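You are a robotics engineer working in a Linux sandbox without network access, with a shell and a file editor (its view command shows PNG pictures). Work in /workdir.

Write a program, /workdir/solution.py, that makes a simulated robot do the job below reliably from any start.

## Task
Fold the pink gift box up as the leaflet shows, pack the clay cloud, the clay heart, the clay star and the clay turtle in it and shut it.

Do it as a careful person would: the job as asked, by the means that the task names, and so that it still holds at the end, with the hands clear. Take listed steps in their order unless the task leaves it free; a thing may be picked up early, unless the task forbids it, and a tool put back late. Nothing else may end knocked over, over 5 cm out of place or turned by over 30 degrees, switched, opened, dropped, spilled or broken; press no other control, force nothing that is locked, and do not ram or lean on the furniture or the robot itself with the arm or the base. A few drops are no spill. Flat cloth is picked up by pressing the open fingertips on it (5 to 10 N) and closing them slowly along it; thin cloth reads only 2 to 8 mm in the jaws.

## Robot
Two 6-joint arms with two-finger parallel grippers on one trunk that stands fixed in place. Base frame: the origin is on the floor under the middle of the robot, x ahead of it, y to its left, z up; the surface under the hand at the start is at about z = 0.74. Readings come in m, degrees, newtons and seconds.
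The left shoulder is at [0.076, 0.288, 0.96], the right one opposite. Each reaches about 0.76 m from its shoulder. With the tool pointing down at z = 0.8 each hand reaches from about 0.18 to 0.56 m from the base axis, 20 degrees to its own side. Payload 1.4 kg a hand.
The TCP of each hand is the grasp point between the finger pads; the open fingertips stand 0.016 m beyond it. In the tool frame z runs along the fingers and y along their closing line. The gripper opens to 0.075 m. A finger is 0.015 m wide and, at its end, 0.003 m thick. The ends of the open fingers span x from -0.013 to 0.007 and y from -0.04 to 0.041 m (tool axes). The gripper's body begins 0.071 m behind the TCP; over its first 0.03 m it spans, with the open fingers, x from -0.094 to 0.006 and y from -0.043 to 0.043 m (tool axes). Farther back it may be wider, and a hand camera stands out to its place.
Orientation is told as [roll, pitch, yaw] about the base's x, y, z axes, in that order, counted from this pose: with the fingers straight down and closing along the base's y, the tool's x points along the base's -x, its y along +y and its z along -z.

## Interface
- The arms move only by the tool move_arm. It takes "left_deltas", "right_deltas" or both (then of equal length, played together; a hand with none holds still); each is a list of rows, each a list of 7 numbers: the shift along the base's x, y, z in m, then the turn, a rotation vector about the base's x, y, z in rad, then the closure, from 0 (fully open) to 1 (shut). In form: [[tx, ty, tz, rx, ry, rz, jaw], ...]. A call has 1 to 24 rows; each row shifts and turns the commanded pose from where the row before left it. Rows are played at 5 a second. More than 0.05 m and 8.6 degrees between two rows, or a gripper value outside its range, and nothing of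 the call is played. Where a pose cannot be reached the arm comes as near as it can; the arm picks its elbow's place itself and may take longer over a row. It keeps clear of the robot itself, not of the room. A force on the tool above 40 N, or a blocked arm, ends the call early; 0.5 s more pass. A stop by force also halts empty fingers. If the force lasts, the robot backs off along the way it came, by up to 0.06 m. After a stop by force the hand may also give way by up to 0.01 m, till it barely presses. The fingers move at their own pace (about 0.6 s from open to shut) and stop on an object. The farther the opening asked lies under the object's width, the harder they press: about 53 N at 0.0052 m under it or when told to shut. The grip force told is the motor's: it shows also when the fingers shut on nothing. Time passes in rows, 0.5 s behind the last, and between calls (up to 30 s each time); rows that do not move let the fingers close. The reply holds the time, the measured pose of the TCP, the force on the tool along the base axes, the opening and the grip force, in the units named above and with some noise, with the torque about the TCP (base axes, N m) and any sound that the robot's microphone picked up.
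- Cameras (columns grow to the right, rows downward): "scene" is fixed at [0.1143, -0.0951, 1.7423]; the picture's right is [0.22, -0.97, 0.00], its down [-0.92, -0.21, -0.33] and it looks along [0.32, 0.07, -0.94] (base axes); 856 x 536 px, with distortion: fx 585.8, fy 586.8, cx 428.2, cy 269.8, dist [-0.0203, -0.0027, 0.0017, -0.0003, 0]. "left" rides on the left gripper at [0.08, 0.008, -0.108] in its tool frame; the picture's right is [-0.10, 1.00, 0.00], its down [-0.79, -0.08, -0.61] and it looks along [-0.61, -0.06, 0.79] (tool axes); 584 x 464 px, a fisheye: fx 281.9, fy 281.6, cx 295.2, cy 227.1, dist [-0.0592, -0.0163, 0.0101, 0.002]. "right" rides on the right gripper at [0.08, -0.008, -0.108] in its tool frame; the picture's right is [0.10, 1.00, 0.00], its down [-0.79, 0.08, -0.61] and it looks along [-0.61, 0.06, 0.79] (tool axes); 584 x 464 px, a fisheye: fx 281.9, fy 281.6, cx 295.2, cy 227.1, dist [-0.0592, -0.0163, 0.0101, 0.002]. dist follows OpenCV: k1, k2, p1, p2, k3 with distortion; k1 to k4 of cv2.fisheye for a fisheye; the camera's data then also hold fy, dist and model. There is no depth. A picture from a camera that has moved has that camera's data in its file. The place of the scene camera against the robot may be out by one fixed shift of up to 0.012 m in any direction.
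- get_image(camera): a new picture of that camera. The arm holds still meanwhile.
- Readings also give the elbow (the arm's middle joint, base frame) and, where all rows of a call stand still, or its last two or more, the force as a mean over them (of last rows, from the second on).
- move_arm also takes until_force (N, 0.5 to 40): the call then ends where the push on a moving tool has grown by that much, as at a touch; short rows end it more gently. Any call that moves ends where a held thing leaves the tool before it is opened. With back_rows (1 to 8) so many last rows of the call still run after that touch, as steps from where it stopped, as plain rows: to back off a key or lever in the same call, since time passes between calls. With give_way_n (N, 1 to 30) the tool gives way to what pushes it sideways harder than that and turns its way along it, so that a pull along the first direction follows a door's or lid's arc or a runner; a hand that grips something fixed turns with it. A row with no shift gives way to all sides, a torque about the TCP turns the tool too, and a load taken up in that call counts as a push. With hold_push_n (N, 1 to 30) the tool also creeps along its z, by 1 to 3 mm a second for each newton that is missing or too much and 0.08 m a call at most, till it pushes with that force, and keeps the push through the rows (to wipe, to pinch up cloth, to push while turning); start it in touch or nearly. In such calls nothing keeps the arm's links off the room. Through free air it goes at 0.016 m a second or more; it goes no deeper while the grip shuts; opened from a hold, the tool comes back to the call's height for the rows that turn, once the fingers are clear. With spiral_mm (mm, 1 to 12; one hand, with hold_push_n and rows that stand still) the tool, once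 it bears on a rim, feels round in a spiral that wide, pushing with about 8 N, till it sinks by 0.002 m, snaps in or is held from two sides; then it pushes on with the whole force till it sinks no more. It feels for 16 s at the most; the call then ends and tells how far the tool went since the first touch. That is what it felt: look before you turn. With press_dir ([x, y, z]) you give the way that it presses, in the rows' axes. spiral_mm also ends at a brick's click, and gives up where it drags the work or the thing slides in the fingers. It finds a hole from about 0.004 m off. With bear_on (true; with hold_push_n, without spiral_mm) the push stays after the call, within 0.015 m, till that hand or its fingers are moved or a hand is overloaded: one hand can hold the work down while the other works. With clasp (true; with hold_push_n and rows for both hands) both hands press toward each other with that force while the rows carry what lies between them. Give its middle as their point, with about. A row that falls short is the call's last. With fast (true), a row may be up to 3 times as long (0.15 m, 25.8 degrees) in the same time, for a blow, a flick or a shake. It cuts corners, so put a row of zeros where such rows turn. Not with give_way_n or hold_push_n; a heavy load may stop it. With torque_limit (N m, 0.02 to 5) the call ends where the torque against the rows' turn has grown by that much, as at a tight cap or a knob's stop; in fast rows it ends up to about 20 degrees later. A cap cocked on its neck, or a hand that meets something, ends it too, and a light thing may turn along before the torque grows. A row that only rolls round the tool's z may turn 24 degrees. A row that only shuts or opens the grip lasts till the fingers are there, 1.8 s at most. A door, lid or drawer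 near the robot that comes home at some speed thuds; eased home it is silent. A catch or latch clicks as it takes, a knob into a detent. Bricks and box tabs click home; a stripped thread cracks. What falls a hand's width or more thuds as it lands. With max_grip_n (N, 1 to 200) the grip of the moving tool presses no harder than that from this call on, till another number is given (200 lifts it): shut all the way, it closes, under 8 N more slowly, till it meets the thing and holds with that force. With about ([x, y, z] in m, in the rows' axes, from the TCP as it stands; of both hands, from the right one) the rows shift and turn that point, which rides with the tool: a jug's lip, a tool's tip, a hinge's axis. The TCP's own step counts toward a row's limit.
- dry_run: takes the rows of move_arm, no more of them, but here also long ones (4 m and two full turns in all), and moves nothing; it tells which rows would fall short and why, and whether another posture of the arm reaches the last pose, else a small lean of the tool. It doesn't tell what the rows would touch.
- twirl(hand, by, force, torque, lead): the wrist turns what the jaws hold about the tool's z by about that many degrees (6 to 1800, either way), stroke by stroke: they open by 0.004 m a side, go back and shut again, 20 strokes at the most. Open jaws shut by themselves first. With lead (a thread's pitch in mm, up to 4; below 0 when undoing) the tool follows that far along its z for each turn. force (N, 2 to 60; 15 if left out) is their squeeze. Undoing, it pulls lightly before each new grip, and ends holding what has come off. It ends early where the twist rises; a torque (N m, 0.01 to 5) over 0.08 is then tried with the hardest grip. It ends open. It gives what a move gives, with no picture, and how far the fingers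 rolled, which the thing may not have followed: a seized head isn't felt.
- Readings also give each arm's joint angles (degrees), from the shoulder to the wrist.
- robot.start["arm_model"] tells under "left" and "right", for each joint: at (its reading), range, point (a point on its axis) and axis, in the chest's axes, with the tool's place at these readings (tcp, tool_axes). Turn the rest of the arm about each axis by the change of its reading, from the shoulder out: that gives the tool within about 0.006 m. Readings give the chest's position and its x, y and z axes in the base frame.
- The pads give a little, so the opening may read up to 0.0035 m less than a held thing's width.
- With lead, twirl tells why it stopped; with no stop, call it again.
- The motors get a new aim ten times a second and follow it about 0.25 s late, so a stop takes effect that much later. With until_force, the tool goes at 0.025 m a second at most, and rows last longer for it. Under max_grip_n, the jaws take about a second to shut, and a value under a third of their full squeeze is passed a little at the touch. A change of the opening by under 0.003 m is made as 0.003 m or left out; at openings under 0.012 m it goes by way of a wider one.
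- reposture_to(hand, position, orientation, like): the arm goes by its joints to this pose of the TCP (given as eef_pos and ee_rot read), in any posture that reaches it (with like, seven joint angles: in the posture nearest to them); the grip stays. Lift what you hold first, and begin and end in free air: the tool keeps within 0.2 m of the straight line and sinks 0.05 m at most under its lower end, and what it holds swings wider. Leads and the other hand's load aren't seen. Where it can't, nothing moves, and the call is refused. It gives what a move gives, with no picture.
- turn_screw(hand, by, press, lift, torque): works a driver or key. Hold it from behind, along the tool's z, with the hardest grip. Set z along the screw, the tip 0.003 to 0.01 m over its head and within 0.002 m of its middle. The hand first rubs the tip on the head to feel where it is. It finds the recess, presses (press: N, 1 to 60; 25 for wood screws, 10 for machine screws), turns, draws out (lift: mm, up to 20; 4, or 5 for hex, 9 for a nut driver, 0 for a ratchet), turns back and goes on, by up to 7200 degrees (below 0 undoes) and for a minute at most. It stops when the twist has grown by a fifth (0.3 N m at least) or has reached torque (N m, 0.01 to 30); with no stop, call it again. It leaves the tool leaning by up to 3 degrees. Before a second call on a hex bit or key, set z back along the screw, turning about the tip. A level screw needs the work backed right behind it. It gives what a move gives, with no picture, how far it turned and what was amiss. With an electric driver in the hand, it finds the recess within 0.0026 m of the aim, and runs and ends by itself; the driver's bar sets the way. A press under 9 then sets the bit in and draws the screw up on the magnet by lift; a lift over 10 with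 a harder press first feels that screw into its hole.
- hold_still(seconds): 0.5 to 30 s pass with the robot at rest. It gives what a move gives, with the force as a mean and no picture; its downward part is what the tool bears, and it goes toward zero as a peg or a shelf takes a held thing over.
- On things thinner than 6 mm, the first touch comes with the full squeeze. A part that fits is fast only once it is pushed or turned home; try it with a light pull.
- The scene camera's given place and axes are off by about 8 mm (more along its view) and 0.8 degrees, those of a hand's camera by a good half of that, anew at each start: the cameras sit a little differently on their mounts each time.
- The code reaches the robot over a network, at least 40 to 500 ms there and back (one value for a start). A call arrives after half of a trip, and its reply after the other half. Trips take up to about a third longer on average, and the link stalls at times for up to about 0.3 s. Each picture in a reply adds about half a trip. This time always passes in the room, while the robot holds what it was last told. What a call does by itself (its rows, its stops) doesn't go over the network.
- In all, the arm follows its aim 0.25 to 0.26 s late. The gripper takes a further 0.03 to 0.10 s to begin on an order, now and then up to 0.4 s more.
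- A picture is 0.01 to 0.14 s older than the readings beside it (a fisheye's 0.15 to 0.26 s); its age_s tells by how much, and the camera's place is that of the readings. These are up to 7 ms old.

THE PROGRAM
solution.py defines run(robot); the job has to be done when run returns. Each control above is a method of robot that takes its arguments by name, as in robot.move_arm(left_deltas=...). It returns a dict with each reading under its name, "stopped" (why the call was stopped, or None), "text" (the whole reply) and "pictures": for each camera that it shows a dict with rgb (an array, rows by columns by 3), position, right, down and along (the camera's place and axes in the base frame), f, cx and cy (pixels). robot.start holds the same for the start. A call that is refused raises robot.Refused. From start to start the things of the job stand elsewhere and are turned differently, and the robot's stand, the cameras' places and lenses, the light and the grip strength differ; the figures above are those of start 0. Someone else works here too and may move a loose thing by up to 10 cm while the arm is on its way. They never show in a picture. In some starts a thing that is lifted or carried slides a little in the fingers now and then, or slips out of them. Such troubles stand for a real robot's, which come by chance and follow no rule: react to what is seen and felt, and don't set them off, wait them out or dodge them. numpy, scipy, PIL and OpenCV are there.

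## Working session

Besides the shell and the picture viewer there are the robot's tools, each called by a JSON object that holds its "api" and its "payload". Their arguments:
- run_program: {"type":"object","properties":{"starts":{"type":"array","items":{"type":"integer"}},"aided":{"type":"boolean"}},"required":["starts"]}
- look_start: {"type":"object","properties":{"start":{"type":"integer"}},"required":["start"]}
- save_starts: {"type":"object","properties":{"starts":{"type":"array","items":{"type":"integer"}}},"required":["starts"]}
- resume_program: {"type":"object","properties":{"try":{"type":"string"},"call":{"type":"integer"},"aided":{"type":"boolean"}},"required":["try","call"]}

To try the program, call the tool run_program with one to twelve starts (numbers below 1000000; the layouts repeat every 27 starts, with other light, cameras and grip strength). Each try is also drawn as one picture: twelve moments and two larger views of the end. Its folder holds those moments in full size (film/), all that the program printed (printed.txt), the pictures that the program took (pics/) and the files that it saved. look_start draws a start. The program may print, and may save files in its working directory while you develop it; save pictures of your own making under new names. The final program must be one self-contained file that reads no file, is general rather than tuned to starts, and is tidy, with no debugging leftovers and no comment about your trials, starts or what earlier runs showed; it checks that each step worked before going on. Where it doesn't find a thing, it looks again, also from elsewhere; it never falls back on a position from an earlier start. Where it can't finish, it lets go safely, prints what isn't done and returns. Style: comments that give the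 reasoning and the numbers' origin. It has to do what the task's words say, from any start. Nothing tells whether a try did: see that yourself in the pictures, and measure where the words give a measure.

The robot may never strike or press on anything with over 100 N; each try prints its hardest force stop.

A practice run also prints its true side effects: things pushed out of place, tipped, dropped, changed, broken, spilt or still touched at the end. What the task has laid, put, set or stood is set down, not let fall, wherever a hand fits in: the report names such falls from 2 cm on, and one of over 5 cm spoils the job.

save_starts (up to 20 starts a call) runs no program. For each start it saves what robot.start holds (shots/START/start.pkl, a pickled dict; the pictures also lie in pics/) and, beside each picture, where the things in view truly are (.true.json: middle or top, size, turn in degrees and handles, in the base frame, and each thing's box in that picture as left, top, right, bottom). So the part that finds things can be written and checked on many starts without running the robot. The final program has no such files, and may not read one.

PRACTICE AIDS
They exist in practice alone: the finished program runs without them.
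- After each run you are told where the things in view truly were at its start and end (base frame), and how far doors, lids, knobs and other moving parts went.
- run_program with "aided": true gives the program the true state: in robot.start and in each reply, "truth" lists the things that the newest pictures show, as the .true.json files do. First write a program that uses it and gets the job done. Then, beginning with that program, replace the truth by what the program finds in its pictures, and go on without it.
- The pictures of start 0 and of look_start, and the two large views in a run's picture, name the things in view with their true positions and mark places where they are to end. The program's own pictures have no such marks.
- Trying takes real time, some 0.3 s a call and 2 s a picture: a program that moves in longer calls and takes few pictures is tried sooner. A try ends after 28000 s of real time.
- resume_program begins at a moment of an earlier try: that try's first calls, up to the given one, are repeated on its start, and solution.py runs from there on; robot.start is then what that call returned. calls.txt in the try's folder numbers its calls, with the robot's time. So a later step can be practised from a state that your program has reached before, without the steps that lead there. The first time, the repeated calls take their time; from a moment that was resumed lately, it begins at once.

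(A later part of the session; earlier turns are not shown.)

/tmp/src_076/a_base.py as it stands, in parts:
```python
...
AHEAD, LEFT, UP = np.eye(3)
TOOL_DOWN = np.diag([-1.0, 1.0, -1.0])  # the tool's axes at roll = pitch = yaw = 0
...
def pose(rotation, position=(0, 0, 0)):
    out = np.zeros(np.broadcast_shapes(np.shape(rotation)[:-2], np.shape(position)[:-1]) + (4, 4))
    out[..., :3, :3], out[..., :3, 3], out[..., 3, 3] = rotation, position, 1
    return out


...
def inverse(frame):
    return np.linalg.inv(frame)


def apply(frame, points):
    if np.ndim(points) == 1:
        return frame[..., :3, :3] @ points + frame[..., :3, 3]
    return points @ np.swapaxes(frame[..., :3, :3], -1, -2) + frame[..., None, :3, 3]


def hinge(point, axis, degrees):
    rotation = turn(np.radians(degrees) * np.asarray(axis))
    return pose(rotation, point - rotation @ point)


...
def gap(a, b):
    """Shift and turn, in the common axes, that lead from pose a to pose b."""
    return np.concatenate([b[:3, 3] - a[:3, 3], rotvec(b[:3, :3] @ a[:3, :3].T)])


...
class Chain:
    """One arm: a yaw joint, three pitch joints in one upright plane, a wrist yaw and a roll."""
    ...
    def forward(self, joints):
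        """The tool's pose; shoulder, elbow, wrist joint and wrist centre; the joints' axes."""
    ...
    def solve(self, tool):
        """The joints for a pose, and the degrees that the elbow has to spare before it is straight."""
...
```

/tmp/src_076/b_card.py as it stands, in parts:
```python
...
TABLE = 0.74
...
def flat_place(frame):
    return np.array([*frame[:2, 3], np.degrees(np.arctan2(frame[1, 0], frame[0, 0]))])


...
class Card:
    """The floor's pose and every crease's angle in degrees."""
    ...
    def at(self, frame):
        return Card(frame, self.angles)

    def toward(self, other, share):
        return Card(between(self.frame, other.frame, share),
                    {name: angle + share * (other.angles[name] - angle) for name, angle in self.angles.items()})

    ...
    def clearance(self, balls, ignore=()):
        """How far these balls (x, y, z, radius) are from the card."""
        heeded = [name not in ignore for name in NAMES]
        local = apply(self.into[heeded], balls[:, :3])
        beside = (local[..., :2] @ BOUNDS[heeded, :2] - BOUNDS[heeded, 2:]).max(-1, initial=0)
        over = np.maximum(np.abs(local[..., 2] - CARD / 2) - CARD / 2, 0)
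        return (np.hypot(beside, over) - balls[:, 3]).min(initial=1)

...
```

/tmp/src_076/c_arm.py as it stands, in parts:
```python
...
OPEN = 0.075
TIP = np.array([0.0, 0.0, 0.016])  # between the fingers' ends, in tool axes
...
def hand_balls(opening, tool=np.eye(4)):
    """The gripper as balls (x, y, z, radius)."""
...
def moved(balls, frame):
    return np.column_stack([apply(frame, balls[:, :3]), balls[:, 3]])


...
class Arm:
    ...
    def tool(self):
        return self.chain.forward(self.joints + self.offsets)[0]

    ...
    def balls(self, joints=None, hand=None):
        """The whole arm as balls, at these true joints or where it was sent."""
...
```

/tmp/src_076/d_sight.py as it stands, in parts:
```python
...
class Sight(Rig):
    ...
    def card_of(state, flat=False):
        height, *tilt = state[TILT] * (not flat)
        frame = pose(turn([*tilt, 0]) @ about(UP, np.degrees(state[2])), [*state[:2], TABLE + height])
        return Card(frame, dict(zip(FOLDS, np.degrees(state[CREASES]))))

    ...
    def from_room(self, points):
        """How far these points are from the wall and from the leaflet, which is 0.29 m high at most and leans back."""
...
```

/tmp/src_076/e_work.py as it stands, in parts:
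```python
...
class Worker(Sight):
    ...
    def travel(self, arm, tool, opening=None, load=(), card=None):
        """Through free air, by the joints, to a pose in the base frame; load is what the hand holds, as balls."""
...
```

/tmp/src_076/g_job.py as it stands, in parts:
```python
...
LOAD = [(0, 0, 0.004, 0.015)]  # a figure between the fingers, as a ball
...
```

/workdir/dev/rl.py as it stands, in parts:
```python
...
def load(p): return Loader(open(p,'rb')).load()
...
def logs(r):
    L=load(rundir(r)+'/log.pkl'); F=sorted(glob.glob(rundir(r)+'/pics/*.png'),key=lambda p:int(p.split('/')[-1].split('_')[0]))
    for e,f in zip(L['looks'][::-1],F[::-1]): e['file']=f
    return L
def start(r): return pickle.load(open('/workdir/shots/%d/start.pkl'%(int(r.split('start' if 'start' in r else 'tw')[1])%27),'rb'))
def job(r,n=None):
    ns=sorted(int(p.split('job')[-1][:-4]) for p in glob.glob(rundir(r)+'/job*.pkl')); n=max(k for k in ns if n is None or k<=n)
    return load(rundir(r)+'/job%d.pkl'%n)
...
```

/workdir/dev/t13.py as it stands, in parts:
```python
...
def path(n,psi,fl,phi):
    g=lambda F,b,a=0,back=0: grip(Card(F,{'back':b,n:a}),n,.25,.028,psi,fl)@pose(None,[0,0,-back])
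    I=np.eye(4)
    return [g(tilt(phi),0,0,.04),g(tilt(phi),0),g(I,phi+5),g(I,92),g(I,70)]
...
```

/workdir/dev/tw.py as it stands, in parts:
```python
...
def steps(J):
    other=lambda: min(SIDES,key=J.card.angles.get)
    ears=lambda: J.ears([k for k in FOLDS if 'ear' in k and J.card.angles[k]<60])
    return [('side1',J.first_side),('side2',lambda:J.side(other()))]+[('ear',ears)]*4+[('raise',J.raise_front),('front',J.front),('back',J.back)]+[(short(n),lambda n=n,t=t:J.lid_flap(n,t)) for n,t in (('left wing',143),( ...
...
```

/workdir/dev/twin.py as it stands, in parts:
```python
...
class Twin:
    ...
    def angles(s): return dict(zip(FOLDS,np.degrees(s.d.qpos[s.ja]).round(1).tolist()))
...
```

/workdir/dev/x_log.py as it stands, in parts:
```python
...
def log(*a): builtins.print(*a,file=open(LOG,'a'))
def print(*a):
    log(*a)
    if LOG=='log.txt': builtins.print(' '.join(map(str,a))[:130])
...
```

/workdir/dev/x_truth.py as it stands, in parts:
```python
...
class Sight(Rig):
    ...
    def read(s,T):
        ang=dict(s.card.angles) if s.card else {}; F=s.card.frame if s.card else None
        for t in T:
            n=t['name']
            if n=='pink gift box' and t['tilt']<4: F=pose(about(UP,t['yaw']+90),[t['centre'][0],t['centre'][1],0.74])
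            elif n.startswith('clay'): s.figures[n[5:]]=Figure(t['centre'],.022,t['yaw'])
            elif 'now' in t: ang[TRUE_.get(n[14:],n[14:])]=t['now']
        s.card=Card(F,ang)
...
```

```bash
cd /workdir; cat > /tmp/q.py <<'E'
exec(open('dev/rl.py').read())
r='076_start139'; L=logs(r); M={m['n']:m for m in L['moves']}
S=job(r,734); a=S.left
e=[e for e in L['looks'] if e['n']==738][0]; S.state=e['post']; S.card=S.card_of(S.state,True) if 0 else S.card
T,F,pt,op,off=M[744]['aim']['left']; a.offsets=off; a.goal=a.chain.solve(T)[0]-off; a.wanted_opening=0
S.right.goal=S.right.chain.solve(M[744]['aim']['right'][0])[0]-S.right.offsets
end=M[747]['aim']['left'][0]; S.taken.add('heart')
print('end',apply(end,TIP),flat_place(S.card.frame),S.card.angles['back'],S.leaflet,S.room)
def mv(paths,**k):
    for n,aim in enumerate(paths[a]):
        if n%3==0 or n>len(paths[a])-14:
            q=a.chain.solve(aim.tool)[0]; b=a.balls(q,np.vstack([hand_balls(0.0346),*LOAD]))
            print(n,(apply(aim.tool,TIP)-TABLE*UP).round(3)*1e3,aim.tool[:3,2],np.degrees(q).round(),'card %.0f'%(1e3*S.card.clearance(b)),'load %.0f'%(1e3*S.card.clearance(moved(np.array(LOAD),aim.tool))),'room %.0f'%(1e3*(S.from_room(b[:,:3])-b[:,3]).min()))
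S.move=mv; a.rebase=lambda:0
S.travel(a,end,load=LOAD)
E
python3 /tmp/q.py
```

```text
end [ 0.43 -0.07  0.81] [  0.4   -0.05 -91.72] 29.534142383407005 (array([[ 0.96, -0.29],
       [ 0.29,  0.96]]), array([[0.35, 0.2 ],
       [0.55, 0.65]])) [-inf, np.float64(0.4907588488852519)]
0 [354. 415.  65.] [ 0.07 -0.   -1.  ] [ 18.  23. 114.  39.  91.  33.] card 301 load 363 room 31
3 [401. 345. 185.] [ 0.26 -0.05 -0.96] [  7.  11. 101.  54.  95.  23.] card 258 load 303 room 58
6 [401. 270. 275.] [ 0.4  -0.18 -0.9 ] [ -1.   2.  92.  62. 100.  10.] card 227 load 231 room 74
9 [411. 209. 302.] [ 0.46 -0.36 -0.81] [ -4.   1.  92.  57. 109. -11.] card 250 load 253 room 65
12 [413. 151. 341.] [ 0.48 -0.53 -0.7 ] [ -7.  -1.  91.  52. 118. -33.] card 283 load 291 room 60
15 [404. 101. 389.] [ 0.45 -0.68 -0.58] [-10.  -2.  91.  47. 127. -54.] card 326 load 334 room 82
18 [413.  54. 412.] [ 0.42 -0.75 -0.51] [-15.   1.  88.  41. 128. -66.] card 341 load 350 room 104
21 [465. -18. 371.] [ 0.47 -0.7  -0.53] [-25.  15.  79.  32. 116. -61.] card 301 load 310 room 65
24 [ 494. -105.  324.] [ 0.54 -0.67 -0.51] [-36.  28.  71.  23. 103. -56.] card 238 load 242 room 60
27 [ 495. -198.  272.] [ 0.61 -0.64 -0.47] [-46.  41.  63.  14.  91. -51.] card 148 load 148 room 88
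30 [ 484. -214.  220.] [ 0.59 -0.6  -0.54] [-49.  48.  57.  17.  87. -35.] card 96 load 96 room 115
33 [ 477. -188.  178.] [ 0.52 -0.53 -0.66] [-49.  51.  53.  27.  87. -14.] card 71 load 74 room 113
36 [ 471. -159.  146.] [ 0.44 -0.46 -0.77] [-49.  55.  49.  37.  88.   8.] card 59 load 62 room 109
38 [ 467. -141.  129.] [ 0.38 -0.4  -0.84] [-49.  57.  47.  43.  88.  22.] card 58 load 63 room 80
39 [ 465. -133.  121.] [ 0.35 -0.36 -0.86] [-50.  58.  45.  46.  88.  29.] card 63 load 66 room 68
40 [ 463. -125.  115.] [ 0.32 -0.33 -0.89] [-50.  59.  44.  50.  88.  36.] card 56 load 60 room 58
41 [ 460. -117.  109.] [ 0.28 -0.3  -0.91] [-50.  60.  42.  53.  89.  43.] card 52 load 55 room 50
42 [ 458. -110.  103.] [ 0.25 -0.26 -0.93] [-50.  61.  41.  56.  89.  50.] card 49 load 51 room 44
43 [ 456. -103.   98.] [ 0.22 -0.23 -0.95] [-50.  63.  40.  60.  89.  57.] card 46 load 47 room 40
44 [453. -97.  93.] [ 0.18 -0.19 -0.97] [-50.  64.  38.  63.  89.  65.] card 43 load 43 room 38
45 [450. -92.  88.] [ 0.14 -0.15 -0.98] [-50.  65.  37.  66.  89.  72.] card 39 load 41 room 39
46 [446. -87.  83.] [ 0.11 -0.11 -0.99] [-50.  66.  36.  69.  89.  79.] card 36 load 39 room 42
47 [442. -83.  79.] [ 0.07 -0.08 -0.99] [-50.  67.  34.  73.  90.  86.] card 34 load 38 room 46
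48 [438. -79.  74.] [ 0.04 -0.04 -1.  ] [-50.  68.  33.  76.  90.  93.] card 33 load 38 room 53
49 [432. -75.  70.] [ 0. -0. -1.] [-50.  69.  32.  79.  90. 100.] card 35 load 40 room 61
50 [432. -75.  70.] [ 0. -0. -1.] [-50.  69.  32.  79.  90. 100.] card 35 load 40 room 61
```

```bash
cd /workdir; awk '/STEP .* raising the front/{f=1} f' runs/076_start150/log.txt | grep -v "squeeze" | cut -c1-200 | head -48; echo ======; awk '/STEP .* raising the front/{f=1} /STEP .* raising the back/{f=0} f' runs/076_start129/log.txt | grep -v "squeeze" | cut -c1-170 | head -30
```

```text
STEP 334 t=762 raising the front
   plan front right [ 0.5  -0.08 91.15] score 0.41 ('left side', 0.15) 6.8s
   look 342 l ok 120/0 [6 5 0] 
   look 349 r ok 119/0 [4 5 0] 
Trouble in raising the front: the right hand has no hold of the card
   at 354 [('raise_front', 2099), ('crease', 2018), ('pinch_first', 1993), ('clamp', 1591), ('check_grip', 1596)]
   rebase 358 right [-5.  5. -6.] [0.4 1.7 0.4]
   look 366 s ok 212/0 x7 [6 5 1] tilt 4 front=-12+9
   look 374 rls ok 543/20 x7 [6 5 0] tilt 4 front=-12+11 back=4-5
  state [ 0.498 -0.086 90.335] ls=83 lfe=83 lbe=89 rs=83 rfe=83 rbe=88
STEP 374 t=840 raising the front
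   plan front right [ 0.5  -0.09 90.34] score 0.39 ('left side', 0.15) 5.6s
   look 379 l fair 91/23 x5 [5 5 0] tilt 4 back=4-5 front=-12+11
   look 385 r ok 116/6 x2 [ 2  4 -1] tilt 4 
Trouble in raising the front: the right hand has no hold of the card
   at 390 [('raise_front', 2099), ('crease', 2018), ('pinch_first', 1993), ('clamp', 1591), ('check_grip', 1596)]
   rebase 394 right [-8.  7. -4.] [0.8 1.7 1. ]
   rebase 401 right [ 6. -6.  3.] [ 0.3 -1.   1.8]
   look 402 s ok 219/0 x7 [5 5 1] tilt 6 front=-16+15
   look 410 rls ok 514/8 x7 [6 5 0] tilt 6 front=-16+16 lbe=89-6 rbe=88-5 back=6-8
  state [ 0.497 -0.09  87.304] ls=79 lfe=83 lbe=82 rs=82 rfe=81 rbe=84
STEP 410 t=913 folding 1 ears
   plan left back ear left [ 0.46 -0.09 87.3 ] score 0.77 ('right side', 0.15) 11.3s
   look 414 l fair 86/31 x5 [5 6 0] tilt 6 lbe=89-7 back=6-7 rbe=88-5 front=-16+16
   look 424 r BAD 76/32 x5 [2 8 1] tilt 6 front=-16+17 rbe=88-5 back=6-7 lbe=89-7
Trouble in folding 1 ears: the card does not look as it should
   at 424 [('<lambda>', 2688), ('ears', 2086), ('crease', 2017), ('bring', 1645), ('take', 1614), ('hover', 1582), ('look', 1054)]
   look 431 s ok 194/4 x16 [6 5 0] tilt 6 front=-16+16 lbe=89-7
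   look 439 rls ok 492/19 x16 [6 5 0] tilt 6 front=-16+17 lbe=89-8 rbe=88-5 back=6-8
  state [ 0.461 -0.093 86.235] ls=77 lfe=84 lbe=81 rs=81 rfe=81 rbe=84
STEP 439 t=978 raising the left side
   plan  left [  0.46  -0.09 106.24] score 0.77 None 0.9s
   look 442 l fair 86/29 x5 [6 5 0] tilt 6 lbe=89-8 back=6-7 rbe=88-5 front=-16+17
   look 451 l BAD 59/38 x5 [ 8 10  2] tilt 6 lbe=89-8 back=6-7 rbe=88-5 front=-16+17
Trouble in raising the left side: the card does not look as it should
   at 451 [('<lambda>', 2684), ('side', 2058), ('take', 1614), ('hover', 1582), ('look', 1054)]
   look 458 s ok 219/0 x11 [5 6 1] tilt 6 front=-16+17 lbe=89-8
   look 466 rls ok 531/23 x11 [5 6 1] tilt 6 front=-16+17 lbe=89-8 rbe=88-5 back=6-7
  state [  0.458  -0.097 104.637] ls=77 lfe=84 lbe=81 rs=81 rfe=82 rbe=83
STEP 466 t=1035 raising the left side
   plan  left [  0.44  -0.1  104.64] score 0.74 None 0.4s
   look 469 l fair 89/31 x5 [7 6 2] tilt 6 lbe=89-7 back=6-6 front=-16+18
   look 478 l BAD 55/37 x5 [5 7 2] tilt 6 lbe=89-7 back=6-6 front=-17+19
Trouble in raising the left side: the card does not look as it should
   at 478 [('<lambda>', 2684), ('side', 2058), ('take', 1614), ('hover', 1582), ('look', 1054)]
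   look 485 s ok 215/3 x11 [6 6 0] tilt 6 front=-17+18 lbe=89-7
   look 493 rls ok 523/20 x11 [6 6 0] tilt 6 lfe=84+11 front=-17+19 lbe=89-6 back=6-8
  state [  0.439  -0.098 103.101] ls=74 lfe=95 lbe=83 rs=81 rfe=86 rbe=85
======
STEP 362 t=788 raising the front
   plan front right [  0.36  -0.08 110.22] score 0.32 ('left side', 0.15) 7.7s
   look 372 l ok 94/4 [ -8 -10  -3] ls=81+5
   look 378 r ok 106/6 [-5 -8 -2] 
Trouble in raising the front: the right hand has no hold of the card
   at 383 [('raise_front', 2099), ('crease', 2018), ('pinch_first', 1993), ('clamp', 1591), ('check_grip', 1596)]
   look 392 s ok 220/0 x7 [ -4 -12  -3] tilt 2 front=-7+7
   look 400 rls ok 596/2 x7 [ -4 -11  -3] tilt 2 front=-7+7
  state [  0.367  -0.083 110.372] ls=85 lfe=84 lbe=87 rs=82 rfe=84 rbe=88
STEP 400 t=861 raising the front
   plan front right [  0.37  -0.08 110.37] score 0.21 ('right side', 0.15) 5.3s
   look 404 l BAD 56/30 x5 [ -4 -11  -3] tilt 2 front=-7+7
Trouble in raising the front: the card does not look as it should
   at 404 [('raise_front', 2099), ('crease', 2017), ('bring', 1645), ('take', 1614), ('hover', 1582), ('look', 1054)]
   look 411 s ok 221/0 x7 [ -3 -11  -3] tilt 2 front=-7+7
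   look 419 rls ok 608/2 x7 [ -3 -11  -3] tilt 2 front=-7+6
  state [  0.368  -0.083 110.372] ls=85 lfe=84 lbe=87 rs=81 rfe=84 rbe=87
STEP 419 t=897 raising the front
   plan front right [  0.43  -0.06 110.37] score 0.06 ('left side', 0.15) 5.2s
   look 423 l ok 89/7 [ -4 -11  -3] tilt 2 front=-7+7
   look 430 r ok 77/8 x2 [ -3 -12  -5] tilt 2 
   look 441 r ok 115/12 [ -4 -16  -2] 
  state [  0.42   -0.058 109.783] front=39 ls=85 lfe=83 lbe=87 rs=82 rfe=83 rbe=86
STEP 441 t=947 rolling the front over
   plan  right [  0.42  -0.06 109.78] score 0.58 (None, 0.04) 75.3s
   peek 443 leave [ -5 -16  -2] tilt 0 back=3 front=39 lbe=89 lfe=84 ls=84 rbe=89 rfe=83 rs=82
   look 451 l ok 170/1 [ -1 -14  -2] 
   look 455 r ok 118/12 [ -3 -15  -3] 
   peek 458 steer [ -3 -15  -3] tilt 0 back=3 front=44 lbe=89 lfe=84 ls=84 rbe=89 rfe=83 rs=82
   peek 460 steer [ -3 -15  -3] tilt 0 back=3 front=56 lbe=89 lfe=84 ls=84 rbe=89 rfe=83 rs=82
```

```bash
cd /workdir; sed -n 250,356p src/f_steps.py
```

```text
    def follow(self, way, shapes, **options):
        """Leads the pinched panel through these shapes; the holding hand keeps the floor on the table."""
        fine = [a.toward(b, share) for a, b in zip(shapes, shapes[1:]) for share in (0.25, 0.5, 0.75, 1)]
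        self.move({way.arm: [self.on_card(shape.frames[way.name] @ way.grip) for shape in fine]} | self.holding(fine),
                  **options)
        self.check_grip(way.arm)

    def holding(self, shapes):
        """The path of the holding hand, if there is one."""
        holder = self.holder
        if not holder:
            return {}
        aims = [Aim(shape.frames[holder.wall] @ holder.actual, -3 * UP * (shape.frame[2, 2] > 0.999))
                for shape in shapes]
        return {holder.arm: [self.on_card(aim) for aim in aims]}

    def pinch_first(self, way):
        """Takes a panel between the fingers; gives the shapes that it is to go through from there."""
        arm, holder, shape = way.arm, self.holder, self.shape()
        if holder:
            self.move({holder.arm: holder.arm.aim.pushing(-3 * UP)})
        self.hover(arm, way.tools[0], OPEN if way.lifted else way.openings[0])
        if holder:
            # The look may have shifted the card as believed; the holding hand is not to drag it after.
            holder.actual = inverse(self.card.frames[holder.wall]) @ holder.arm.aim.tool
        if way.lifted:
            # A panel that lies on the table is got at by tilting the card with the holding hand.
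            self.move(self.holding([shape.toward(way.lifted, share) for share in (0.25, 0.5, 0.75, 1)]))
        if way.ushered:
            self.usher(way)
        else:
            self.move({arm: [self.on_card(tool) for tool in way.tools[:2]]})
            self.settle(arm, 0.003)
        self.clamp(arm, self.on_card(way.tools[1 + way.twisted]))
        return way.shapes[1 + way.twisted:-1]

    def usher(self, way):
        """The flat back has sprung up beside its ear, and from 5 degrees on its edge stops the ear.

        So the inner finger treads the back down, while the outer one brings the ear over it.
        """
        def tread(*details):
            return self.on_card(treading(way, *details))

        self.move({way.arm: [self.on_card(way.tools[0]), tread(WIDE, 0.02)]})
        self.settle(way.arm, 0.003)
        self.loosely(way.arm, [tread(WIDE, 0.005), tread(WIDE, 0, 5)], step=0.006, rest=1)
        self.loosely(way.arm, [tread(opening, 0, 5) for opening in np.linspace(WIDE, NARROW, 4)[1:]], step=0.003)
        self.loosely(way.arm, self.on_card(way.tools[2]), step=0.006)

    def plan_crease(self, ways, walls, slides=None):
        shapes = ways[0].lifted and [ways[0].lifted, *ways[0].shapes[1:]]
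        return self.choose(ways, self.wall_grips(walls, shapes), slides or self.any_slides())

    def crease(self, plan, strained=()):
        """Pinches a panel, leads it through its path, dwells at the last but one shape and lets it go at the last."""
        way = plan.way
        self.bring(plan)
        shapes = self.pinch_first(way)
        self.follow(way, shapes[:-1], step=0.016)
        if norm(apply(way.arm.tool, TIP) - apply(way.arm.aim.tool, TIP)) > 0.03:
            raise Trouble(f"the {way.name} does not come along")
        self.wait(DWELL)
        self.follow(way, shapes[-2:], step=0.022)
        self.open_and_leave(way.arm)
        self.believe(self.card.bent(way.result), 0.005, strained)
        self.look(way.arm)

    def scoop(self, name):
        """This side has kept enough of a fold for a finger to get under it, just above the table."""
        shape, axes, ways = self.shape(), PANELS[name].axes, []
        edge = 0.051 * ray(shape.angles[name])
        for pitch in (35, 45, 55):
            depth = np.clip((edge[2] - 0.005) / sincos(pitch)[0], 0.014, 0.025)
            tips = edge - depth * ray(pitch) + (AROUND / 2 - 0.002) * ray(pitch + 90)
            grips = [pinch(name, 0, 0.051 - depth, slant, np.sign(slant)) for slant in (-38, -28, -18, 18, 28, 38)]
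            path = [shape, shape.bent({name: pitch}), shape.bent({name: 55})]
            for way in self.pinch_ways(name, grips, [path], [10 * (0.025 - depth)], twisted=True):
                under = shift(apply(axes, tips) - apply(way.tools[1], TIP)) @ way.tools[1]
                way.tools = np.array([shift(0.025 * axes[:3, 0]) @ backed(under, 0.035), under, *way.tools[2:]])
                ways.append(way)
        plan = self.plan_crease(ways, [side for side in SIDES if self.card.angles[side] > 45])
        way = plan.way
        self.bring(plan)
        if not plan.helper:
            self.park(self.other(way.arm))
        self.follow(way, self.pinch_first(way))
        self.move({way.arm: way.arm.aim.pushing(-3 * UP)})
        self.let_go()
        self.fold_side(way.arm, name, 55)

    def side(self, name):
        """Step 2. A side that already stands part way up is pinched like a wall."""
        shape = self.shape()
        if shape.angles[name] <= 35:
            return self.scoop(name)
        plan = self.choose(self.wall_grips([name], [shape, shape.bent({name: 135})]), slides=self.any_slides())
        self.bring(plan)
        self.take(plan.way)
        self.fold_side(plan.way.arm, name, shape.angles[name])

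    def ears(self, names):
        """Step 3: folds whichever of these ears is the easiest to get at."""
        shape, slides = self.shape(), self.any_slides()

        def plan(name):
            # The back wall jams on ears that stand out; the front is rolled over them with more force.
```

```bash
cd /workdir; cat > /tmp/q.py <<'E'
exec(open('dev/rl.py').read())
import os
def tool_of(r,m,hand,ch):
    R=m['r']; T,F,pt,op,off=m['aim'][hand]; tool=pose(Rotation.from_euler('xyz',R[hand+'_ee_rot'],degrees=True).as_matrix()@TOOL_DOWN,R[hand+'_eef_pos']); return ch.forward(ch.solve(tool)[0]+off)[0],T
for d in sorted(glob.glob('runs/0[67][0-9]_start*')):
    r=d[5:]
    if int(r[:3])<67 or not os.path.exists(d+'/log.pkl'): continue
    txt=open(d+'/log.txt').read(); steps=[(int(a),b) for a,b in re.findall(r'STEP (\d+) t=\d+ (.*)',txt)]
    L=load(d+'/log.pkl'); st=start(r); ch={h:Chain(st['arm_model'][h],np.array(st['chest position'])) for h in('left','right')}
    for (a,name),(b,_) in zip(steps,steps[1:]):
        if name!='raising the front': continue
        M=[m for m in L['moves'] if a<m['n']<=b]
        k=[i for i,m in enumerate(M) if m['by'][-1]=='clamp' and 'pinch_first' in m['by']]
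        if not k: continue
        m=M[k[0]]; B=inverse(m['card'][0])
        hand=max(('left','right'),key=lambda h:-apply(B@m['aim'][h][0],TIP)[0]); oth='left' if hand=='right' else 'right'
        t,T=tool_of(r,m,hand,ch[hand]); h,H=tool_of(r,m,oth,ch[oth]); pm=M[k[0]-1]; t0,T0=tool_of(r,pm,hand,ch[hand])
        e=[e for e in L['looks'] if e['n']<m['n'] and 'place' in e['truth']][-1]; d_=flat_place(m['card'][0])-e['truth']['place']
        print(r[:3],r[9:].ljust(3),hand[0],'pin',(apply(B@T,TIP)*1e3).round().astype(int),'z',(B@T)[:3,2].round(1),'lag',((apply(B@t0,TIP)-apply(B@T0,TIP))*1e3).round().astype(int),'| hold',(apply(B@H,TIP)*1e3).round().astype(int),'z',(B@H)[:3,2].round(1),'lag',((apply(B@h,TIP)-apply(B@H,TIP))*1e3).round().astype(int),np.degrees(B[:3,:3]@gap(H,h)[3:]).round().astype(int),'op %.1f'%(m['r'][hand+'_opening']*1e3))
E
python3 /tmp/q.py
```

```text
067 58  r pin [-108   54   71] z [ 0.9 -0.5 -0.1] lag [ 0  2 -2] | hold [ 50 -77  99] z [-0.8  0.1 -0.6] lag [  7  -3 -10] [ 1 -2  2] op 2.6
067 59  l pin [-108   54   71] z [ 0.9 -0.5 -0.1] lag [ 2 -1  0] | hold [ -8 -80 112] z [-0.   0.1 -1. ] lag [ 0 -4 -4] [-1  0  0] op 3.0
067 63  r pin [-108   54   71] z [ 0.7 -0.7 -0.1] lag [0 0 2] | hold [ 45 -81  99] z [-0.8  0.  -0.6] lag [  4   5 -15] [ 1 -2  1] op 2.5
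067 65  l pin [-108   54   71] z [ 0.9 -0.5 -0.1] lag [1 0 2] | hold [ -7 -77 112] z [-0.4  0.  -0.9] lag [ 0 -3 -3] [-1  0  0] op 2.6
067 67  l pin [-108  -54   71] z [ 0.9  0.5 -0.1] lag [-1  0  2] | hold [ 38  76 101] z [-0.8 -0.1 -0.6] lag [ 5  1 -8] [ 0 -2 -1] op 2.2
067 70  l pin [-108   54   71] z [ 0.9 -0.5 -0.1] lag [-1  1  1] | hold [ -8 -78 112] z [-0.   0.1 -1. ] lag [ 1 -3 -3] [0 0 0] op 3.4
067 73  l pin [-108   54   71] z [ 0.9 -0.5 -0.1] lag [0 1 0] | hold [ -7 -78 112] z [-0.4  0.1 -0.9] lag [ 1 -4 -6] [-1  0  0] op 3.4
067 74  l pin [-108   54   71] z [ 0.9 -0.5 -0.1] lag [1 1 1] | hold [ -7 -80 112] z [-0.   0.1 -1. ] lag [ 3 -1  1] [ 0 -1  0] op 4.1
067 76  r pin [-108   54   71] z [ 0.8 -0.6 -0.1] lag [ 0  0 -1] | hold [ 43 -84 100] z [-0.8  0.1 -0.6] lag [  4   5 -11] [ 2 -2  1] op 2.3
067 77  r pin [-108   54   71] z [ 0.7 -0.7 -0.1] lag [ 1 -2  0] | hold [-12 -78 113] z [-0.4  0.  -0.9] lag [  5   3 -11] [ 0 -1  1] op 2.4
067 80  r pin [-108   54   71] z [ 0.7 -0.7 -0.1] lag [ 0  1 -1] | hold [ 44 -78 100] z [-0.8  0.  -0.6] lag [  7   2 -14] [ 2 -2  1] op 2.3
069 102 r pin [-108  -54   71] z [ 0.9  0.5 -0.1] lag [0 0 2] | hold [41 85 99] z [-0.  -0.3 -1. ] lag [ -5   6 -11] [ 2  1 -1] op 2.2
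069 105 l pin [-108  -54   71] z [ 0.7  0.7 -0.1] lag [-2 -1 -2] | hold [ 44  77 100] z [-0.8 -0.1 -0.6] lag [  8  -2 -11] [-1 -2 -1] op 2.4
069 106 l pin [-108  -54   71] z [ 0.7  0.7 -0.1] lag [ 0  2 -1] | hold [ 44  78 100] z [-0.8 -0.1 -0.6] lag [10 -2 -8] [-2 -2 -2] op 2.5
069 123 r pin [-108   54   71] z [ 0.7 -0.7 -0.1] lag [0 0 1] | hold [ 43 -80  99] z [-0.8  0.1 -0.6] lag [  7   3 -14] [ 2 -2  1] op 2.5
069 85  r pin [-108  -54   71] z [ 0.9  0.5 -0.1] lag [0 0 2] | hold [ 15  84 105] z [ 0.3 -0.3 -0.9] lag [-28  11 -18] [ 4  5 -3] op 2.0
069 86  l pin [-108   54   70] z [ 0.9 -0.5 -0.1] lag [ 0 -1  2] | hold [ -8 -80 112] z [-0.   0.1 -1. ] lag [ 3  1 -1] [ 0 -1  1] op 3.0
069 90  r pin [-108   54   71] z [ 0.7 -0.7 -0.1] lag [-1  1  0] | hold [ 41 -79 101] z [-0.8  0.1 -0.6] lag [  6   3 -10] [ 1 -2  1] op 2.2
069 96  l pin [-108   54   71] z [ 0.9 -0.5 -0.1] lag [ 1  0 -2] | hold [ -8 -80 112] z [-0.   0.1 -1. ] lag [ 1 -4 -1] [0 0 1] op 4.9
069 98  l pin [-108   54   71] z [ 0.9 -0.5 -0.1] lag [ 1 -1  1] | hold [ -5 -78 111] z [-0.   0.1 -1. ] lag [ 2 -1 -4] [ 0 -1  0] op 2.6
069 99  l pin [-108   54   71] z [ 0.9 -0.5 -0.1] lag [ 1  0 -2] | hold [ -7 -78 112] z [-0.4  0.1 -0.9] lag [ 1 -3 -4] [-1  0  0] op 4.2
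070 100 l pin [-108   54   71] z [ 0.9 -0.5 -0.1] lag [0 1 0] | hold [ -3 -76 111] z [-0.  0. -1.] lag [1 0 0] [0 0 0] op 4.1
070 101 l pin [-108   54   71] z [ 0.9 -0.5 -0.1] lag [0 2 1] | hold [ -6 -78 112] z [-0.   0.1 -1. ] lag [ 4 -2 -3] [ 0 -1  0] op 3.3
070 102 r pin [-108   54   71] z [ 0.7 -0.7 -0.1] lag [1 0 0] | hold [ 43  81 100] z [-0.8 -0.1 -0.6] lag [ 13   5 -14] [ 2 -3  0] op 2.5
070 106 r pin [-108   54   71] z [ 0.9 -0.5 -0.1] lag [ 1 -1  2] | hold [ 43  79 100] z [-0.8 -0.1 -0.6] lag [  8   7 -13] [ 2 -2  0] op 2.5
070 111 l pin [-108   54   71] z [ 0.9 -0.5 -0.1] lag [-1 -1 -1] | hold [ -7 -78 112] z [-0.4  0.  -0.9] lag [-3 -3 -2] [-1  0  1] op 3.0
070 84  l pin [-108   54   71] z [ 0.9 -0.5 -0.1] lag [3 1 0] | hold [ -8 -78 112] z [-0.   0.1 -1. ] lag [ 3 -2 -3] [ 0 -1  0] op 3.8
070 85  l pin [-108   54   71] z [ 0.9 -0.5 -0.1] lag [1 0 1] | hold [44 80 99] z [-0.4 -0.  -0.9] lag [ 8  5 -9] [ 0 -3  0] op 2.3
070 92  r pin [-108   54   71] z [ 0.7 -0.7 -0.1] lag [-1 -2  0] | hold [ 45 -72 100] z [-0.8  0.  -0.6] lag [ 6  0 -8] [ 2 -2  2] op 2.5
070 94  l pin [-108   54   71] z [ 0.9 -0.5 -0.1] lag [ 1 -1  0] | hold [ 41  79 100] z [-0.7 -0.1 -0.7] lag [ 9  3 -5] [ 1 -3  1] op 2.3
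070 97  l pin [-108   54   71] z [ 0.9 -0.5 -0.1] lag [ 0  0 -2] | hold [ -6 -75 112] z [-0.   0.1 -1. ] lag [ 0 -3 -9] [-1 -1  0] op 3.0
070 98  r pin [-108   54   71] z [ 0.7 -0.7 -0.1] lag [ 0 -1  2] | hold [ 42  78 100] z [-0.8 -0.1 -0.6] lag [ 11   6 -15] [ 2 -3  0] op 2.3
076 112 l pin [-108  -54   70] z [ 0.8  0.6 -0.1] lag [-3  1  1] | hold [ 41  79 100] z [-0.8 -0.  -0.6] lag [ 7 -4 -9] [-2 -2 -1] op 2.4
076 129 r pin [-108   54   71] z [ 0.9 -0.5 -0.1] lag [ 1 -1  3] | hold [ 40  78 100] z [-0.7 -0.1 -0.7] lag [ 17   2 -17] [ 1 -4  0] op 0.0
076 129 r pin [-108   54   70] z [ 0.7 -0.7 -0.1] lag [ 0  0 -3] | hold [ 35  77 102] z [-0.7 -0.1 -0.7] lag [ 17  12 -18] [ 2 -4 -1] op 2.7
076 135 r pin [-108   54   71] z [ 0.8 -0.6 -0.1] lag [ 0  0 -3] | hold [ 42  81 100] z [-0.8 -0.1 -0.6] lag [  8   8 -15] [ 2 -3  0] op 2.5
076 138 r pin [-108   54   71] z [ 0.9 -0.5 -0.1] lag [ 0  0 -2] | hold [ 41  78 100] z [-0.8 -0.1 -0.6] lag [  8   9 -14] [ 3 -3  0] op 2.4
076 139 r pin [-108  -54   70] z [ 0.8  0.6 -0.1] lag [ 3 -3  5] | hold [ -7  80 112] z [ 0.2 -0.1 -1. ] lag [ -4   6 -13] [ 2  1 -1] op 2.3
076 140 l pin [-108   54   71] z [ 0.9 -0.5 -0.1] lag [ 2  1 -1] | hold [ -5 -85 111] z [-0.   0.1 -1. ] lag [-1 -2  0] [0 0 0] op 4.0
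076 143 l pin [-108  -54   71] z [ 0.9  0.5 -0.1] lag [1 0 1] | hold [ 42  83 100] z [-0.8 -0.1 -0.6] lag [  4   1 -13] [-1 -2 -1] op 2.2
076 150 r pin [-108   54   71] z [ 0.9 -0.5 -0.1] lag [-1 -2  1] | hold [ 43  78 100] z [-0.8 -0.1 -0.6] lag [ 14   4 -20] [ 3 -3  1] op 0.0
076 150 r pin [-108   54   70] z [ 0.9 -0.5 -0.1] lag [ 0 -3  0] | hold [ 40  78 100] z [-0.7 -0.1 -0.7] lag [ 15   6 -19] [ 2 -3  1] op 0.0
076 150 r pin [-108  -54   72] z [ 0.9  0.5 -0.2] lag [ 1  0 -1] | hold [ -5  89 110] z [ 0.3 -0.3 -0.9] lag [ -5   7 -15] [3 1 0] op 2.5
076 154 l pin [-108   54   71] z [ 0.9 -0.5 -0.1] lag [2 1 0] | hold [ -4 -81 111] z [-0.4  0.1 -0.9] lag [ 0 -4 -6] [-1  0  0] op 4.3
076 156 r pin [-108   54   71] z [ 0.7 -0.7 -0.1] lag [1 0 1] | hold [48 78 98] z [-0.8 -0.1 -0.6] lag [ 10   5 -15] [ 1 -3  0] op 2.4
076 166 r pin [-108  -54   71] z [ 0.8  0.6 -0.1] lag [ 0  0 -1] | hold [ -8  81 112] z [ 0.2 -0.1 -1. ] lag [-2  4 -9] [2 1 0] op 2.5
076 183 r pin [-108   54   71] z [ 0.7 -0.7 -0.1] lag [ 1 -1 -1] | hold [ 43  81 100] z [-0.8 -0.1 -0.6] lag [ 14   7 -16] [ 2 -4 -1] op 2.4
```

```bash
cd /workdir; cat > /tmp/q2.py <<'E'
exec(open('dev/rl.py').read())
import os
def tool_of(r,m,hand,ch):
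    R=m['r']; T,F,pt,op,off=m['aim'][hand]; tool=pose(Rotation.from_euler('xyz',R[hand+'_ee_rot'],degrees=True).as_matrix()@TOOL_DOWN,R[hand+'_eef_pos']); return ch.forward(ch.solve(tool)[0]+off)[0],T
out={'raising the front':[],'raising the back':[]}
for d in sorted(glob.glob('runs/0[67][0-9]_start*')):
    r=d[5:]
    if int(r[:3])<65 or not os.path.exists(d+'/log.pkl'): continue
    txt=open(d+'/log.txt').read(); steps=[(int(a),b) for a,b in re.findall(r'STEP (\d+) t=\d+ (.*)',txt)]
    L=load(d+'/log.pkl'); st=start(r); ch={h:Chain(st['arm_model'][h],np.array(st['chest position'])) for h in('left','right')}
    for (a,name),(b,_) in zip(steps,steps[1:]):
        if name not in out: continue
        M=[m for m in L['moves'] if a<m['n']<=b]
        k=[i for i,m in enumerate(M) if m['by'][-1]=='clamp' and 'pinch_first' in m['by']]
        if not k: continue
        m=M[k[0]]; pm=M[k[0]-1]; B=inverse(m['card'][0]); s=1 if 'back' in name else -1
        hand=max(('left','right'),key=lambda h:s*apply(B@m['aim'][h][0],TIP)[0]); oth='left' if hand=='right' else 'right'
        t,T=tool_of(r,m,hand,ch[hand]); h,H=tool_of(r,pm,oth,ch[oth]); spot=apply(T,TIP)
        sag=(spot-apply(h@inverse(H),spot))[2]
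        out[name].append((round(sag*1e3),round(m['r'][hand+'_opening']*1e3,1),r[:3]+'_'+r[9:]))
for k,v in out.items(): print(k,' '.join('%d:%.1f%s'%(a,b,'('+c+')' if b<1 else '') for a,b,c in sorted(v)))
E
python3 /tmp/q2.py; grep -n "def between" -A6 src/a_base.py
```

```text
raising the front -1:3.0 0:2.3 0:3.2 0:4.0 1:2.2 1:2.5 1:4.1 2:3.4 2:4.1 2:4.9 3:2.1 3:2.3 3:2.5 3:2.5 3:3.0 3:3.3 3:4.1 4:2.3 4:2.5 4:3.4 4:3.8 5:2.0 5:2.6 5:3.0 6:2.2 6:2.2 6:2.2 6:2.2 6:2.4 6:2.5 6:2.6 6:4.2 7:2.0 7:2.3 7:2.4 7:2.4 7:2.4 7:2.7 8:0.0(065_14) 8:2.3 8:2.4 8:3.0 8:3.4 9:0.0(065_14) 9:2.4 9:2.4 9:2.4 9:2.6 9:2.6 9:2.6 9:2.7 10:0.0(065_14) 10:0.0(065_21) 10:2.4 10:2.4 10:2.4 10:2.5 10:2.5 10:2.5 10:2.5 10:2.5 10:4.3 11:2.2 11:2.3 11:2.3 11:2.4 11:2.5 13:0.0(065_14) 13:2.2 15:2.5 18:0.0(065_6) 20:0.0(065_14) 27:0.0(066_28) 28:0.0(065_21) 30:0.0(076_150) 37:0.0(076_150) 39:0.0(076_129)
raising the back -14:0.0(066_31) -7:2.2 -6:2.0 -5:2.0 -5:2.1 -4:2.0 -4:2.1 -4:2.1 -3:2.2 -2:2.1 -2:2.1 -2:2.2 -1:2.0 -1:2.1 -1:2.1 -1:2.2 0:2.1 0:2.1 0:2.1 0:2.2 1:2.0 1:2.0 1:2.0 1:2.2 2:2.0 2:2.2 2:2.2 2:2.2 3:2.0 3:2.0 3:2.2 3:2.2 3:2.2 3:2.2 3:2.2 4:2.0 4:2.0 4:2.0 4:2.0 4:2.1 4:2.1 4:2.1 4:2.2 5:2.0 5:2.0 5:2.1 5:2.1 5:2.1 5:2.2 6:2.0 6:2.1 6:2.1 6:2.1 6:2.1 6:2.1 6:2.2 7:2.0 7:2.0 7:2.0 7:2.2 9:2.0 9:2.2 11:2.0 14:2.1
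73:def between(a, b, share):
74-    return pose(turn(share * rotvec(b[:3, :3] @ a[:3, :3].T)) @ a[:3, :3],
75-                a[:3, 3] + share * (b[:3, 3] - a[:3, 3]))
76-
77-
78-def gap(a, b):
79-    """Shift and turn, in the common axes, that lead from pose a to pose b."""
```

```bash
cd /workdir; cat > /tmp/q2.py <<'E'
exec(open('dev/rl.py').read())
import os
def tool_of(r,m,hand,ch):
    R=m['r']; T,F,pt,op,off=m['aim'][hand]; tool=pose(Rotation.from_euler('xyz',R[hand+'_ee_rot'],degrees=True).as_matrix()@TOOL_DOWN,R[hand+'_eef_pos']); return ch.forward(ch.solve(tool)[0]+off)[0],T
out={'raising the front':[],'raising the back':[]}
for d in sorted(glob.glob('runs/0[67][0-9]_start*')):
    r=d[5:]
    if int(r[:3])<66 or not os.path.exists(d+'/log.pkl'): continue
    txt=open(d+'/log.txt').read(); steps=[(int(a),b) for a,b in re.findall(r'STEP (\d+) t=\d+ (.*)',txt)]
    L=load(d+'/log.pkl'); st=start(r); ch={h:Chain(st['arm_model'][h],np.array(st['chest position'])) for h in('left','right')}
    for (a,name),(b,_) in zip(steps,steps[1:]):
        if name not in out: continue
        M=[m for m in L['moves'] if a<m['n']<=b]
        k=[i for i,m in enumerate(M) if m['by'][-1]=='clamp' and 'pinch_first' in m['by']]
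        if not k: continue
        m=M[k[0]]; pm=M[k[0]-1]; B=inverse(m['card'][0]); s=1 if 'back' in name else -1
        hand=max(('left','right'),key=lambda h:s*apply(B@m['aim'][h][0],TIP)[0]); oth='left' if hand=='right' else 'right'
        t,T=tool_of(r,m,hand,ch[hand]); h,H=tool_of(r,pm,oth,ch[oth]); spot=apply(T,TIP)
        sag=(spot-apply(h@inverse(H),spot))[2]
        j=max(i for i in range(k[0]) if M[i]['by'][-1]=='wait'); hov=B@M[j]['aim'][hand][0]
        c=Card(np.eye(4),m['card'][1]); lifted=c.at(hinge(np.array([0.33,0,0]),LEFT,14) if s<0 else hinge(np.array([-.083,0,0]),-LEFT,15))
        low=hand_balls(OPEN,hov); low=low[low[:,2]<apply(hov,TIP)[2]]
        cl=min(c.toward(lifted,x).clearance(low) for x in np.linspace(.05,1,40))
        out[name].append((round(cl*1e3),round(sag*1e3),round(m['r'][hand+'_opening']*1e3,1),r[:3]+'_'+r[9:]))
for k,v in out.items(): print(k,' '.join('%d:%d%s'%(cl,a,'('+c+')' if b<1 else '') for cl,a,b,c in sorted(v)))
E
python3 /tmp/q2.py
```

```text
raising the front -5:9 -5:30(076_150) -4:10 -4:11 -4:37(076_150) -3:6 -3:7 -3:7 -3:9 -3:10 -3:27(066_28) -3:39(076_129) -2:0 -2:1 -2:2 -2:2 -2:3 -2:3 -2:5 -2:6 -1:3 -1:4 -1:5 -1:6 -1:7 -1:10 -1:10 0:0 0:1 0:4 0:4 0:6 0:8 1:0 1:1 1:2 2:-1 2:3 2:8 2:8 3:3 3:6 4:10 4:11 4:15 5:10 5:11 6:6 6:9 7:4 7:7 7:8 7:9 7:11 8:9 9:11 10:10 11:3 14:10
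raising the back -2:-14(066_31) 2:-6 3:4 3:4 3:4 4:-5 4:-3 4:-1 4:0 4:1 4:3 4:5 5:-4 5:-2 5:0 5:0 5:1 5:2 5:14 6:2 6:3 7:-1 7:5 7:6 7:6 7:7 7:9 8:3 8:4 8:5 8:7 9:1 9:1 9:4 9:4 10:-4 10:-1 10:-1 10:2 10:3 10:5 10:6 11:-7 11:3 11:4 11:5 11:6 12:-2 12:0 12:7 13:3 13:9 13:11 14:6
```

```bash
cd /workdir; for r in runs/076_start*; do echo "${r:14} $(grep -m1 -A1 'STEP.*rolling' $r/log.txt | tail -1 | cut -c9-60)"; awk '/STEP .* rolling/{f=1} /STEP .* raising the back/{f=0} f' $r/log.txt | grep "peek.*steer\|Trouble\|click" | head -16 | python3 -c "
import sys,re
o=[]
for l in sys.stdin:
    if 'steer' in l:
        d=dict(re.findall(r'(\w+)=(-?\d+)',l)); o.append('%s/%s/%s'%(d.get('front','?'),d.get('rim',0),d.get('inner',0)))
    else: o.append(l.strip()[-40:])
print('   ',' '.join(o))"; done
```

```text
112  left [  0.39  -0.07 -88.18] score 0.35 (None, 0.08)
    46/0/0 57/0/0 66/0/0 76/4/4 90/4/3 91/18/12 91/38/13 91/51/13 84/75/12 85/88/12 85/87/31 88/97/41 !! 459 {'heard': 'click, click'}
129  right [  0.42  -0.06 109.78] score 0.58 (None, 0.04
    44/0/0 56/0/0 66/4/0 74/4/4 88/4/4 91/13/11 92/31/13 91/51/12 88/66/14 82/93/12 83/90/19 89/97/42 !! 510 {'heard': 'click, click'} ver: the left hand cannot reach that far
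135  right [ 0.39 -0.06 80.33] score 0.47 (None, 0.04) 4
    43/0/0 55/0/0 64/0/0 74/4/3 87/4/3 91/12/10 92/30/12 90/48/12 90/56/14 84/89/14 86/93/17 88/96/38 !! 507 {'heard': 'click, click'}
138  right [ 0.43  0.05 67.08] score 0.67 (None, 0.08) 7
    44/0/0 55/0/0 65/3/0 74/4/3 89/4/3 91/13/11 92/31/13 90/50/13 84/69/14 81/87/14 85/91/21 89/97/56 !! 528 {'heard': 'click, click'}
139  left [  0.48  -0.12 -29.96] score 0.28 (None, 0.04)
    44/0/0 56/0/0 65/3/0 75/4/4 88/4/4 91/15/12 91/34/13 91/46/13 91/57/13 85/87/13 86/92/21 88/97/37 !! 526 {'heard': 'click, click'}
140  left [  0.46  -0.05 -53.2 ] score 0.79 (None, 0.08)
    45/0/0 57/0/0 66/4/3 74/4/4 90/4/4 91/16/12 92/33/13 91/50/13 83/71/14 82/90/12 85/90/24 88/97/41  measured one', 'heard': 'click, click'}
143  left [  0.44  -0.02 -90.73] score 0.62 (None, 0.04)
    e commanded pose is now the measured one 44/0/0 55/0/0 66/3/0 74/4/3 88/4/3 93/12/9 93/28/13 92/47/13 86/67/13 82/91/13 81/86/26 89/96/55  measured one', 'heard': 'click, click'}
150  left [  0.49  -0.11 -28.77] score 0.36 (None, 0.04)
    43/0/0 56/0/0 66/3/0 74/4/4 89/4/4 93/12/10 99/16/10 102/29/10 105/31/10 107/39/9 110/58/8 111/92/8 e front over: the inner wall is not down 68/89/0 82/88/0 80/90/0
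154  left [  0.42  -0.06 -60.36] score 0.80 (None, 0.08)
    46/0/0 56/0/0 66/3/0 75/4/4 89/4/4 91/15/12 92/33/13 90/50/13 84/70/14 82/86/14 80/86/25 88/96/46 !! 462 {'heard': 'click, click'}
156  right [ 0.4  -0.05 99.36] score 0.20 (None, 0.04) 7
    44/0/0 55/0/0 64/5/4 76/5/4 89/5/4 92/12/10 92/32/13 91/50/13 89/64/13 84/90/12 86/93/20 88/97/37 !! 504 {'heard': 'click, click'}  reach, approached as far as the arm can
166  left [  0.5   -0.11 -28.22] score 0.24 (None, 0.08)
    45/0/0 56/0/0 66/3/0 75/4/4 90/4/4 91/15/12 91/33/13 91/46/13 86/66/13 84/84/14 83/92/16 89/97/42 !! 515 {'heard': 'click, click'}
183  right [  0.42  -0.02 115.  ] score 0.34 (None, 0.04
    46/0/0 57/0/0 67/3/0 76/4/4 90/4/4 91/14/11 92/32/13 92/51/13 91/59/15 87/92/14 87/92/29 88/96/45 !! 488 {'heard': 'click, click'}
```

```bash
cd /workdir; cat runs/075_start129/printed.txt | cut -c1-150; cat dev/replay.py | head -40; grep -c . runs/075_start129/calls.txt; ls runs/075_start129/pics | grep png | tr '\n' ' ' | cut -c1-2500
```

```text
Trouble in putting the star aside: stopped in row 3 (left hand): the held thing left the tool; the commanded pose is now the measured one
Trouble in rolling the front over: the tabs have not clicked
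Trouble in rolling the front over: the inner wall is not down
Trouble in rolling the front over: the tabs have not clicked
Trouble in rolling the front over: the inner wall is not down
Trouble in rolling the front over: the tabs have not clicked
Trouble in rolling the front over: the inner wall is not down
Trouble in rolling the front over: the inner wall is not down
Not done: rolling the front over, and what follows it.
"""replays pictures of a clean run: S=begin(run) does the survey from its pictures; P(S,run,name) loads one"""
exec(open('/workdir/dev/rl.py').read()); import json,os
def raw(r,f):
    p=json.load(open(f'{rundir(r)}/pics/{f}.json')); p['rgb']=cv2.imread(f'{rundir(r)}/pics/{f}.png')[...,::-1].copy(); return p
def P(S,r,f):
    p=raw(r,f); a={'left':S.left,'right':S.right}.get(f.split('_')[1])
    for b in S.arms: b.joints=b.solve(parking(b))[0]-b.offsets; b.opening=OPEN
    if a: a.joints=a.chain.solve(View(p).frame@inverse(a.nominal))[0]
    q=Picture(p,a,np.vstack([b.balls() for b in S.arms if b is not a])); q.entry=dict(n=int(f.split('_')[0])); return q
def begin(r):
    S=Job(types.SimpleNamespace(start=start(r)))
    for a in S.arms: a.nominal=a.mount
    F=sorted(os.path.basename(f)[:-4] for f in glob.glob(rundir(r)+'/pics/*.png'))[3:16]; ps=[P(S,r,f) for f in F]
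    for a in S.arms: S.mount_camera(a,[p for p in ps if p.arm is a])
    S.find_blank(ps[:2]+ps[7:]+ps[2:7]); return S
904
000_left.png 000_right.png 000_scene.png 003_scene.png 006_left.png 010_left.png 014_left.png 017_left.png 021_left.png 025_left.png 030_right.png 033_right.png 037_right.png 040_right.png 044_right.png 048_right.png 054_left.png 071_left.png 075_left.png 090_left.png 095_right.png 110_right.png 115_left.png 118_left.png 135_scene.png 138_left.png 143_right.png 147_left.png 160_left.png 165_right.png 180_right.png 185_left.png 201_left.png 209_left.png 213_right.png 219_scene.png 222_left.png 226_right.png 233_right.png 236_left.png 272_left.png 300_left.png 307_right.png 322_right.png 333_left.png 343_right.png 350_left.png 361_left.png 374_left.png 382_right.png 395_right.png 405_right.png 412_left.png 423_left.png 431_left.png 442_right.png 448_left.png 461_left.png 470_left.png 477_right.png 489_right.png 499_left.png 503_right.png 586_scene.png 589_left.png 593_right.png 598_left.png 602_right.png 629_scene.png 632_left.png 636_right.png 641_left.png 650_left.png 654_right.png 713_scene.png 716_left.png 720_right.png 725_left.png 735_left.png 739_right.png 767_scene.png 770_left.png 774_right.png 779_left.png 789_left.png 793_right.png 851_scene.png 854_left.png 858_right.png 863_left.png 872_left.png 876_right.png 903_scene.png 906_left.png 910_right.png 915_left.png 924_left.png 928_right.png 955_scene.png 958_left.png 962_right.png 
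```

```bash
cd /workdir; python3 - <<'E'
import cv2,numpy as np
d='runs/075_start129/pics/'
ims=[]
for f in ['477_right','489_right','499_left','503_right','589_left','593_right']:
    im=cv2.imread(d+f+'.png'); cv2.putText(im,f,(4,18),0,.6,(0,255,255),2); ims.append(im)
cv2.imwrite('pics/a.jpg',np.vstack([np.hstack(ims[:3]),np.hstack(ims[3:])]))
E
sed -n 488,560p runs/075_start129/calls.txt | awk '{printf "%s:%s ",$1,$2}'
```

```text
488:1038.2 489:1039.4 490:1040.4 491:1042.5 492:1045.1 493:1046.3 494:1047.2 495:1049.6 496:1052.2 497:1053.3 498:1054.3 499:1056.5 500:1059.0 501:1060.4 502:1062.4 503:1064.5 504:1065.5 505:1068.1 506:1070.0 507:1071.0 508:1072.4 509:1073.3 510:1074.3 511:1075.3 512:1076.2 513:1078.9 514:1080.8 515:1081.8 516:1083.2 517:1084.1 518:1085.1 519:1086.0 520:1087.0 521:1089.6 522:1091.6 523:1092.7 524:1093.5 525:1095.0 526:1096.4 527:1097.2 528:1097.9 529:1099.5 530:1100.6 531:1105.6 532:1108.1 533:1108.2 534:1112.2 535:1113.2 536:1113.3 537:1116.1 538:1118.8 539:1119.8 540:1119.8 541:1122.8 542:1152.1 543:1155.8 544:1156.8 545:1156.9 546:1159.2 547:1162.0 548:1163.1 549:1163.1 550:1165.2 551:1166.0 552:1167.2 553:1167.9 554:1168.7 555:1170.0 556:1170.9 557:1171.7 558:1172.5 559:1174.3 560:1175.0 
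```

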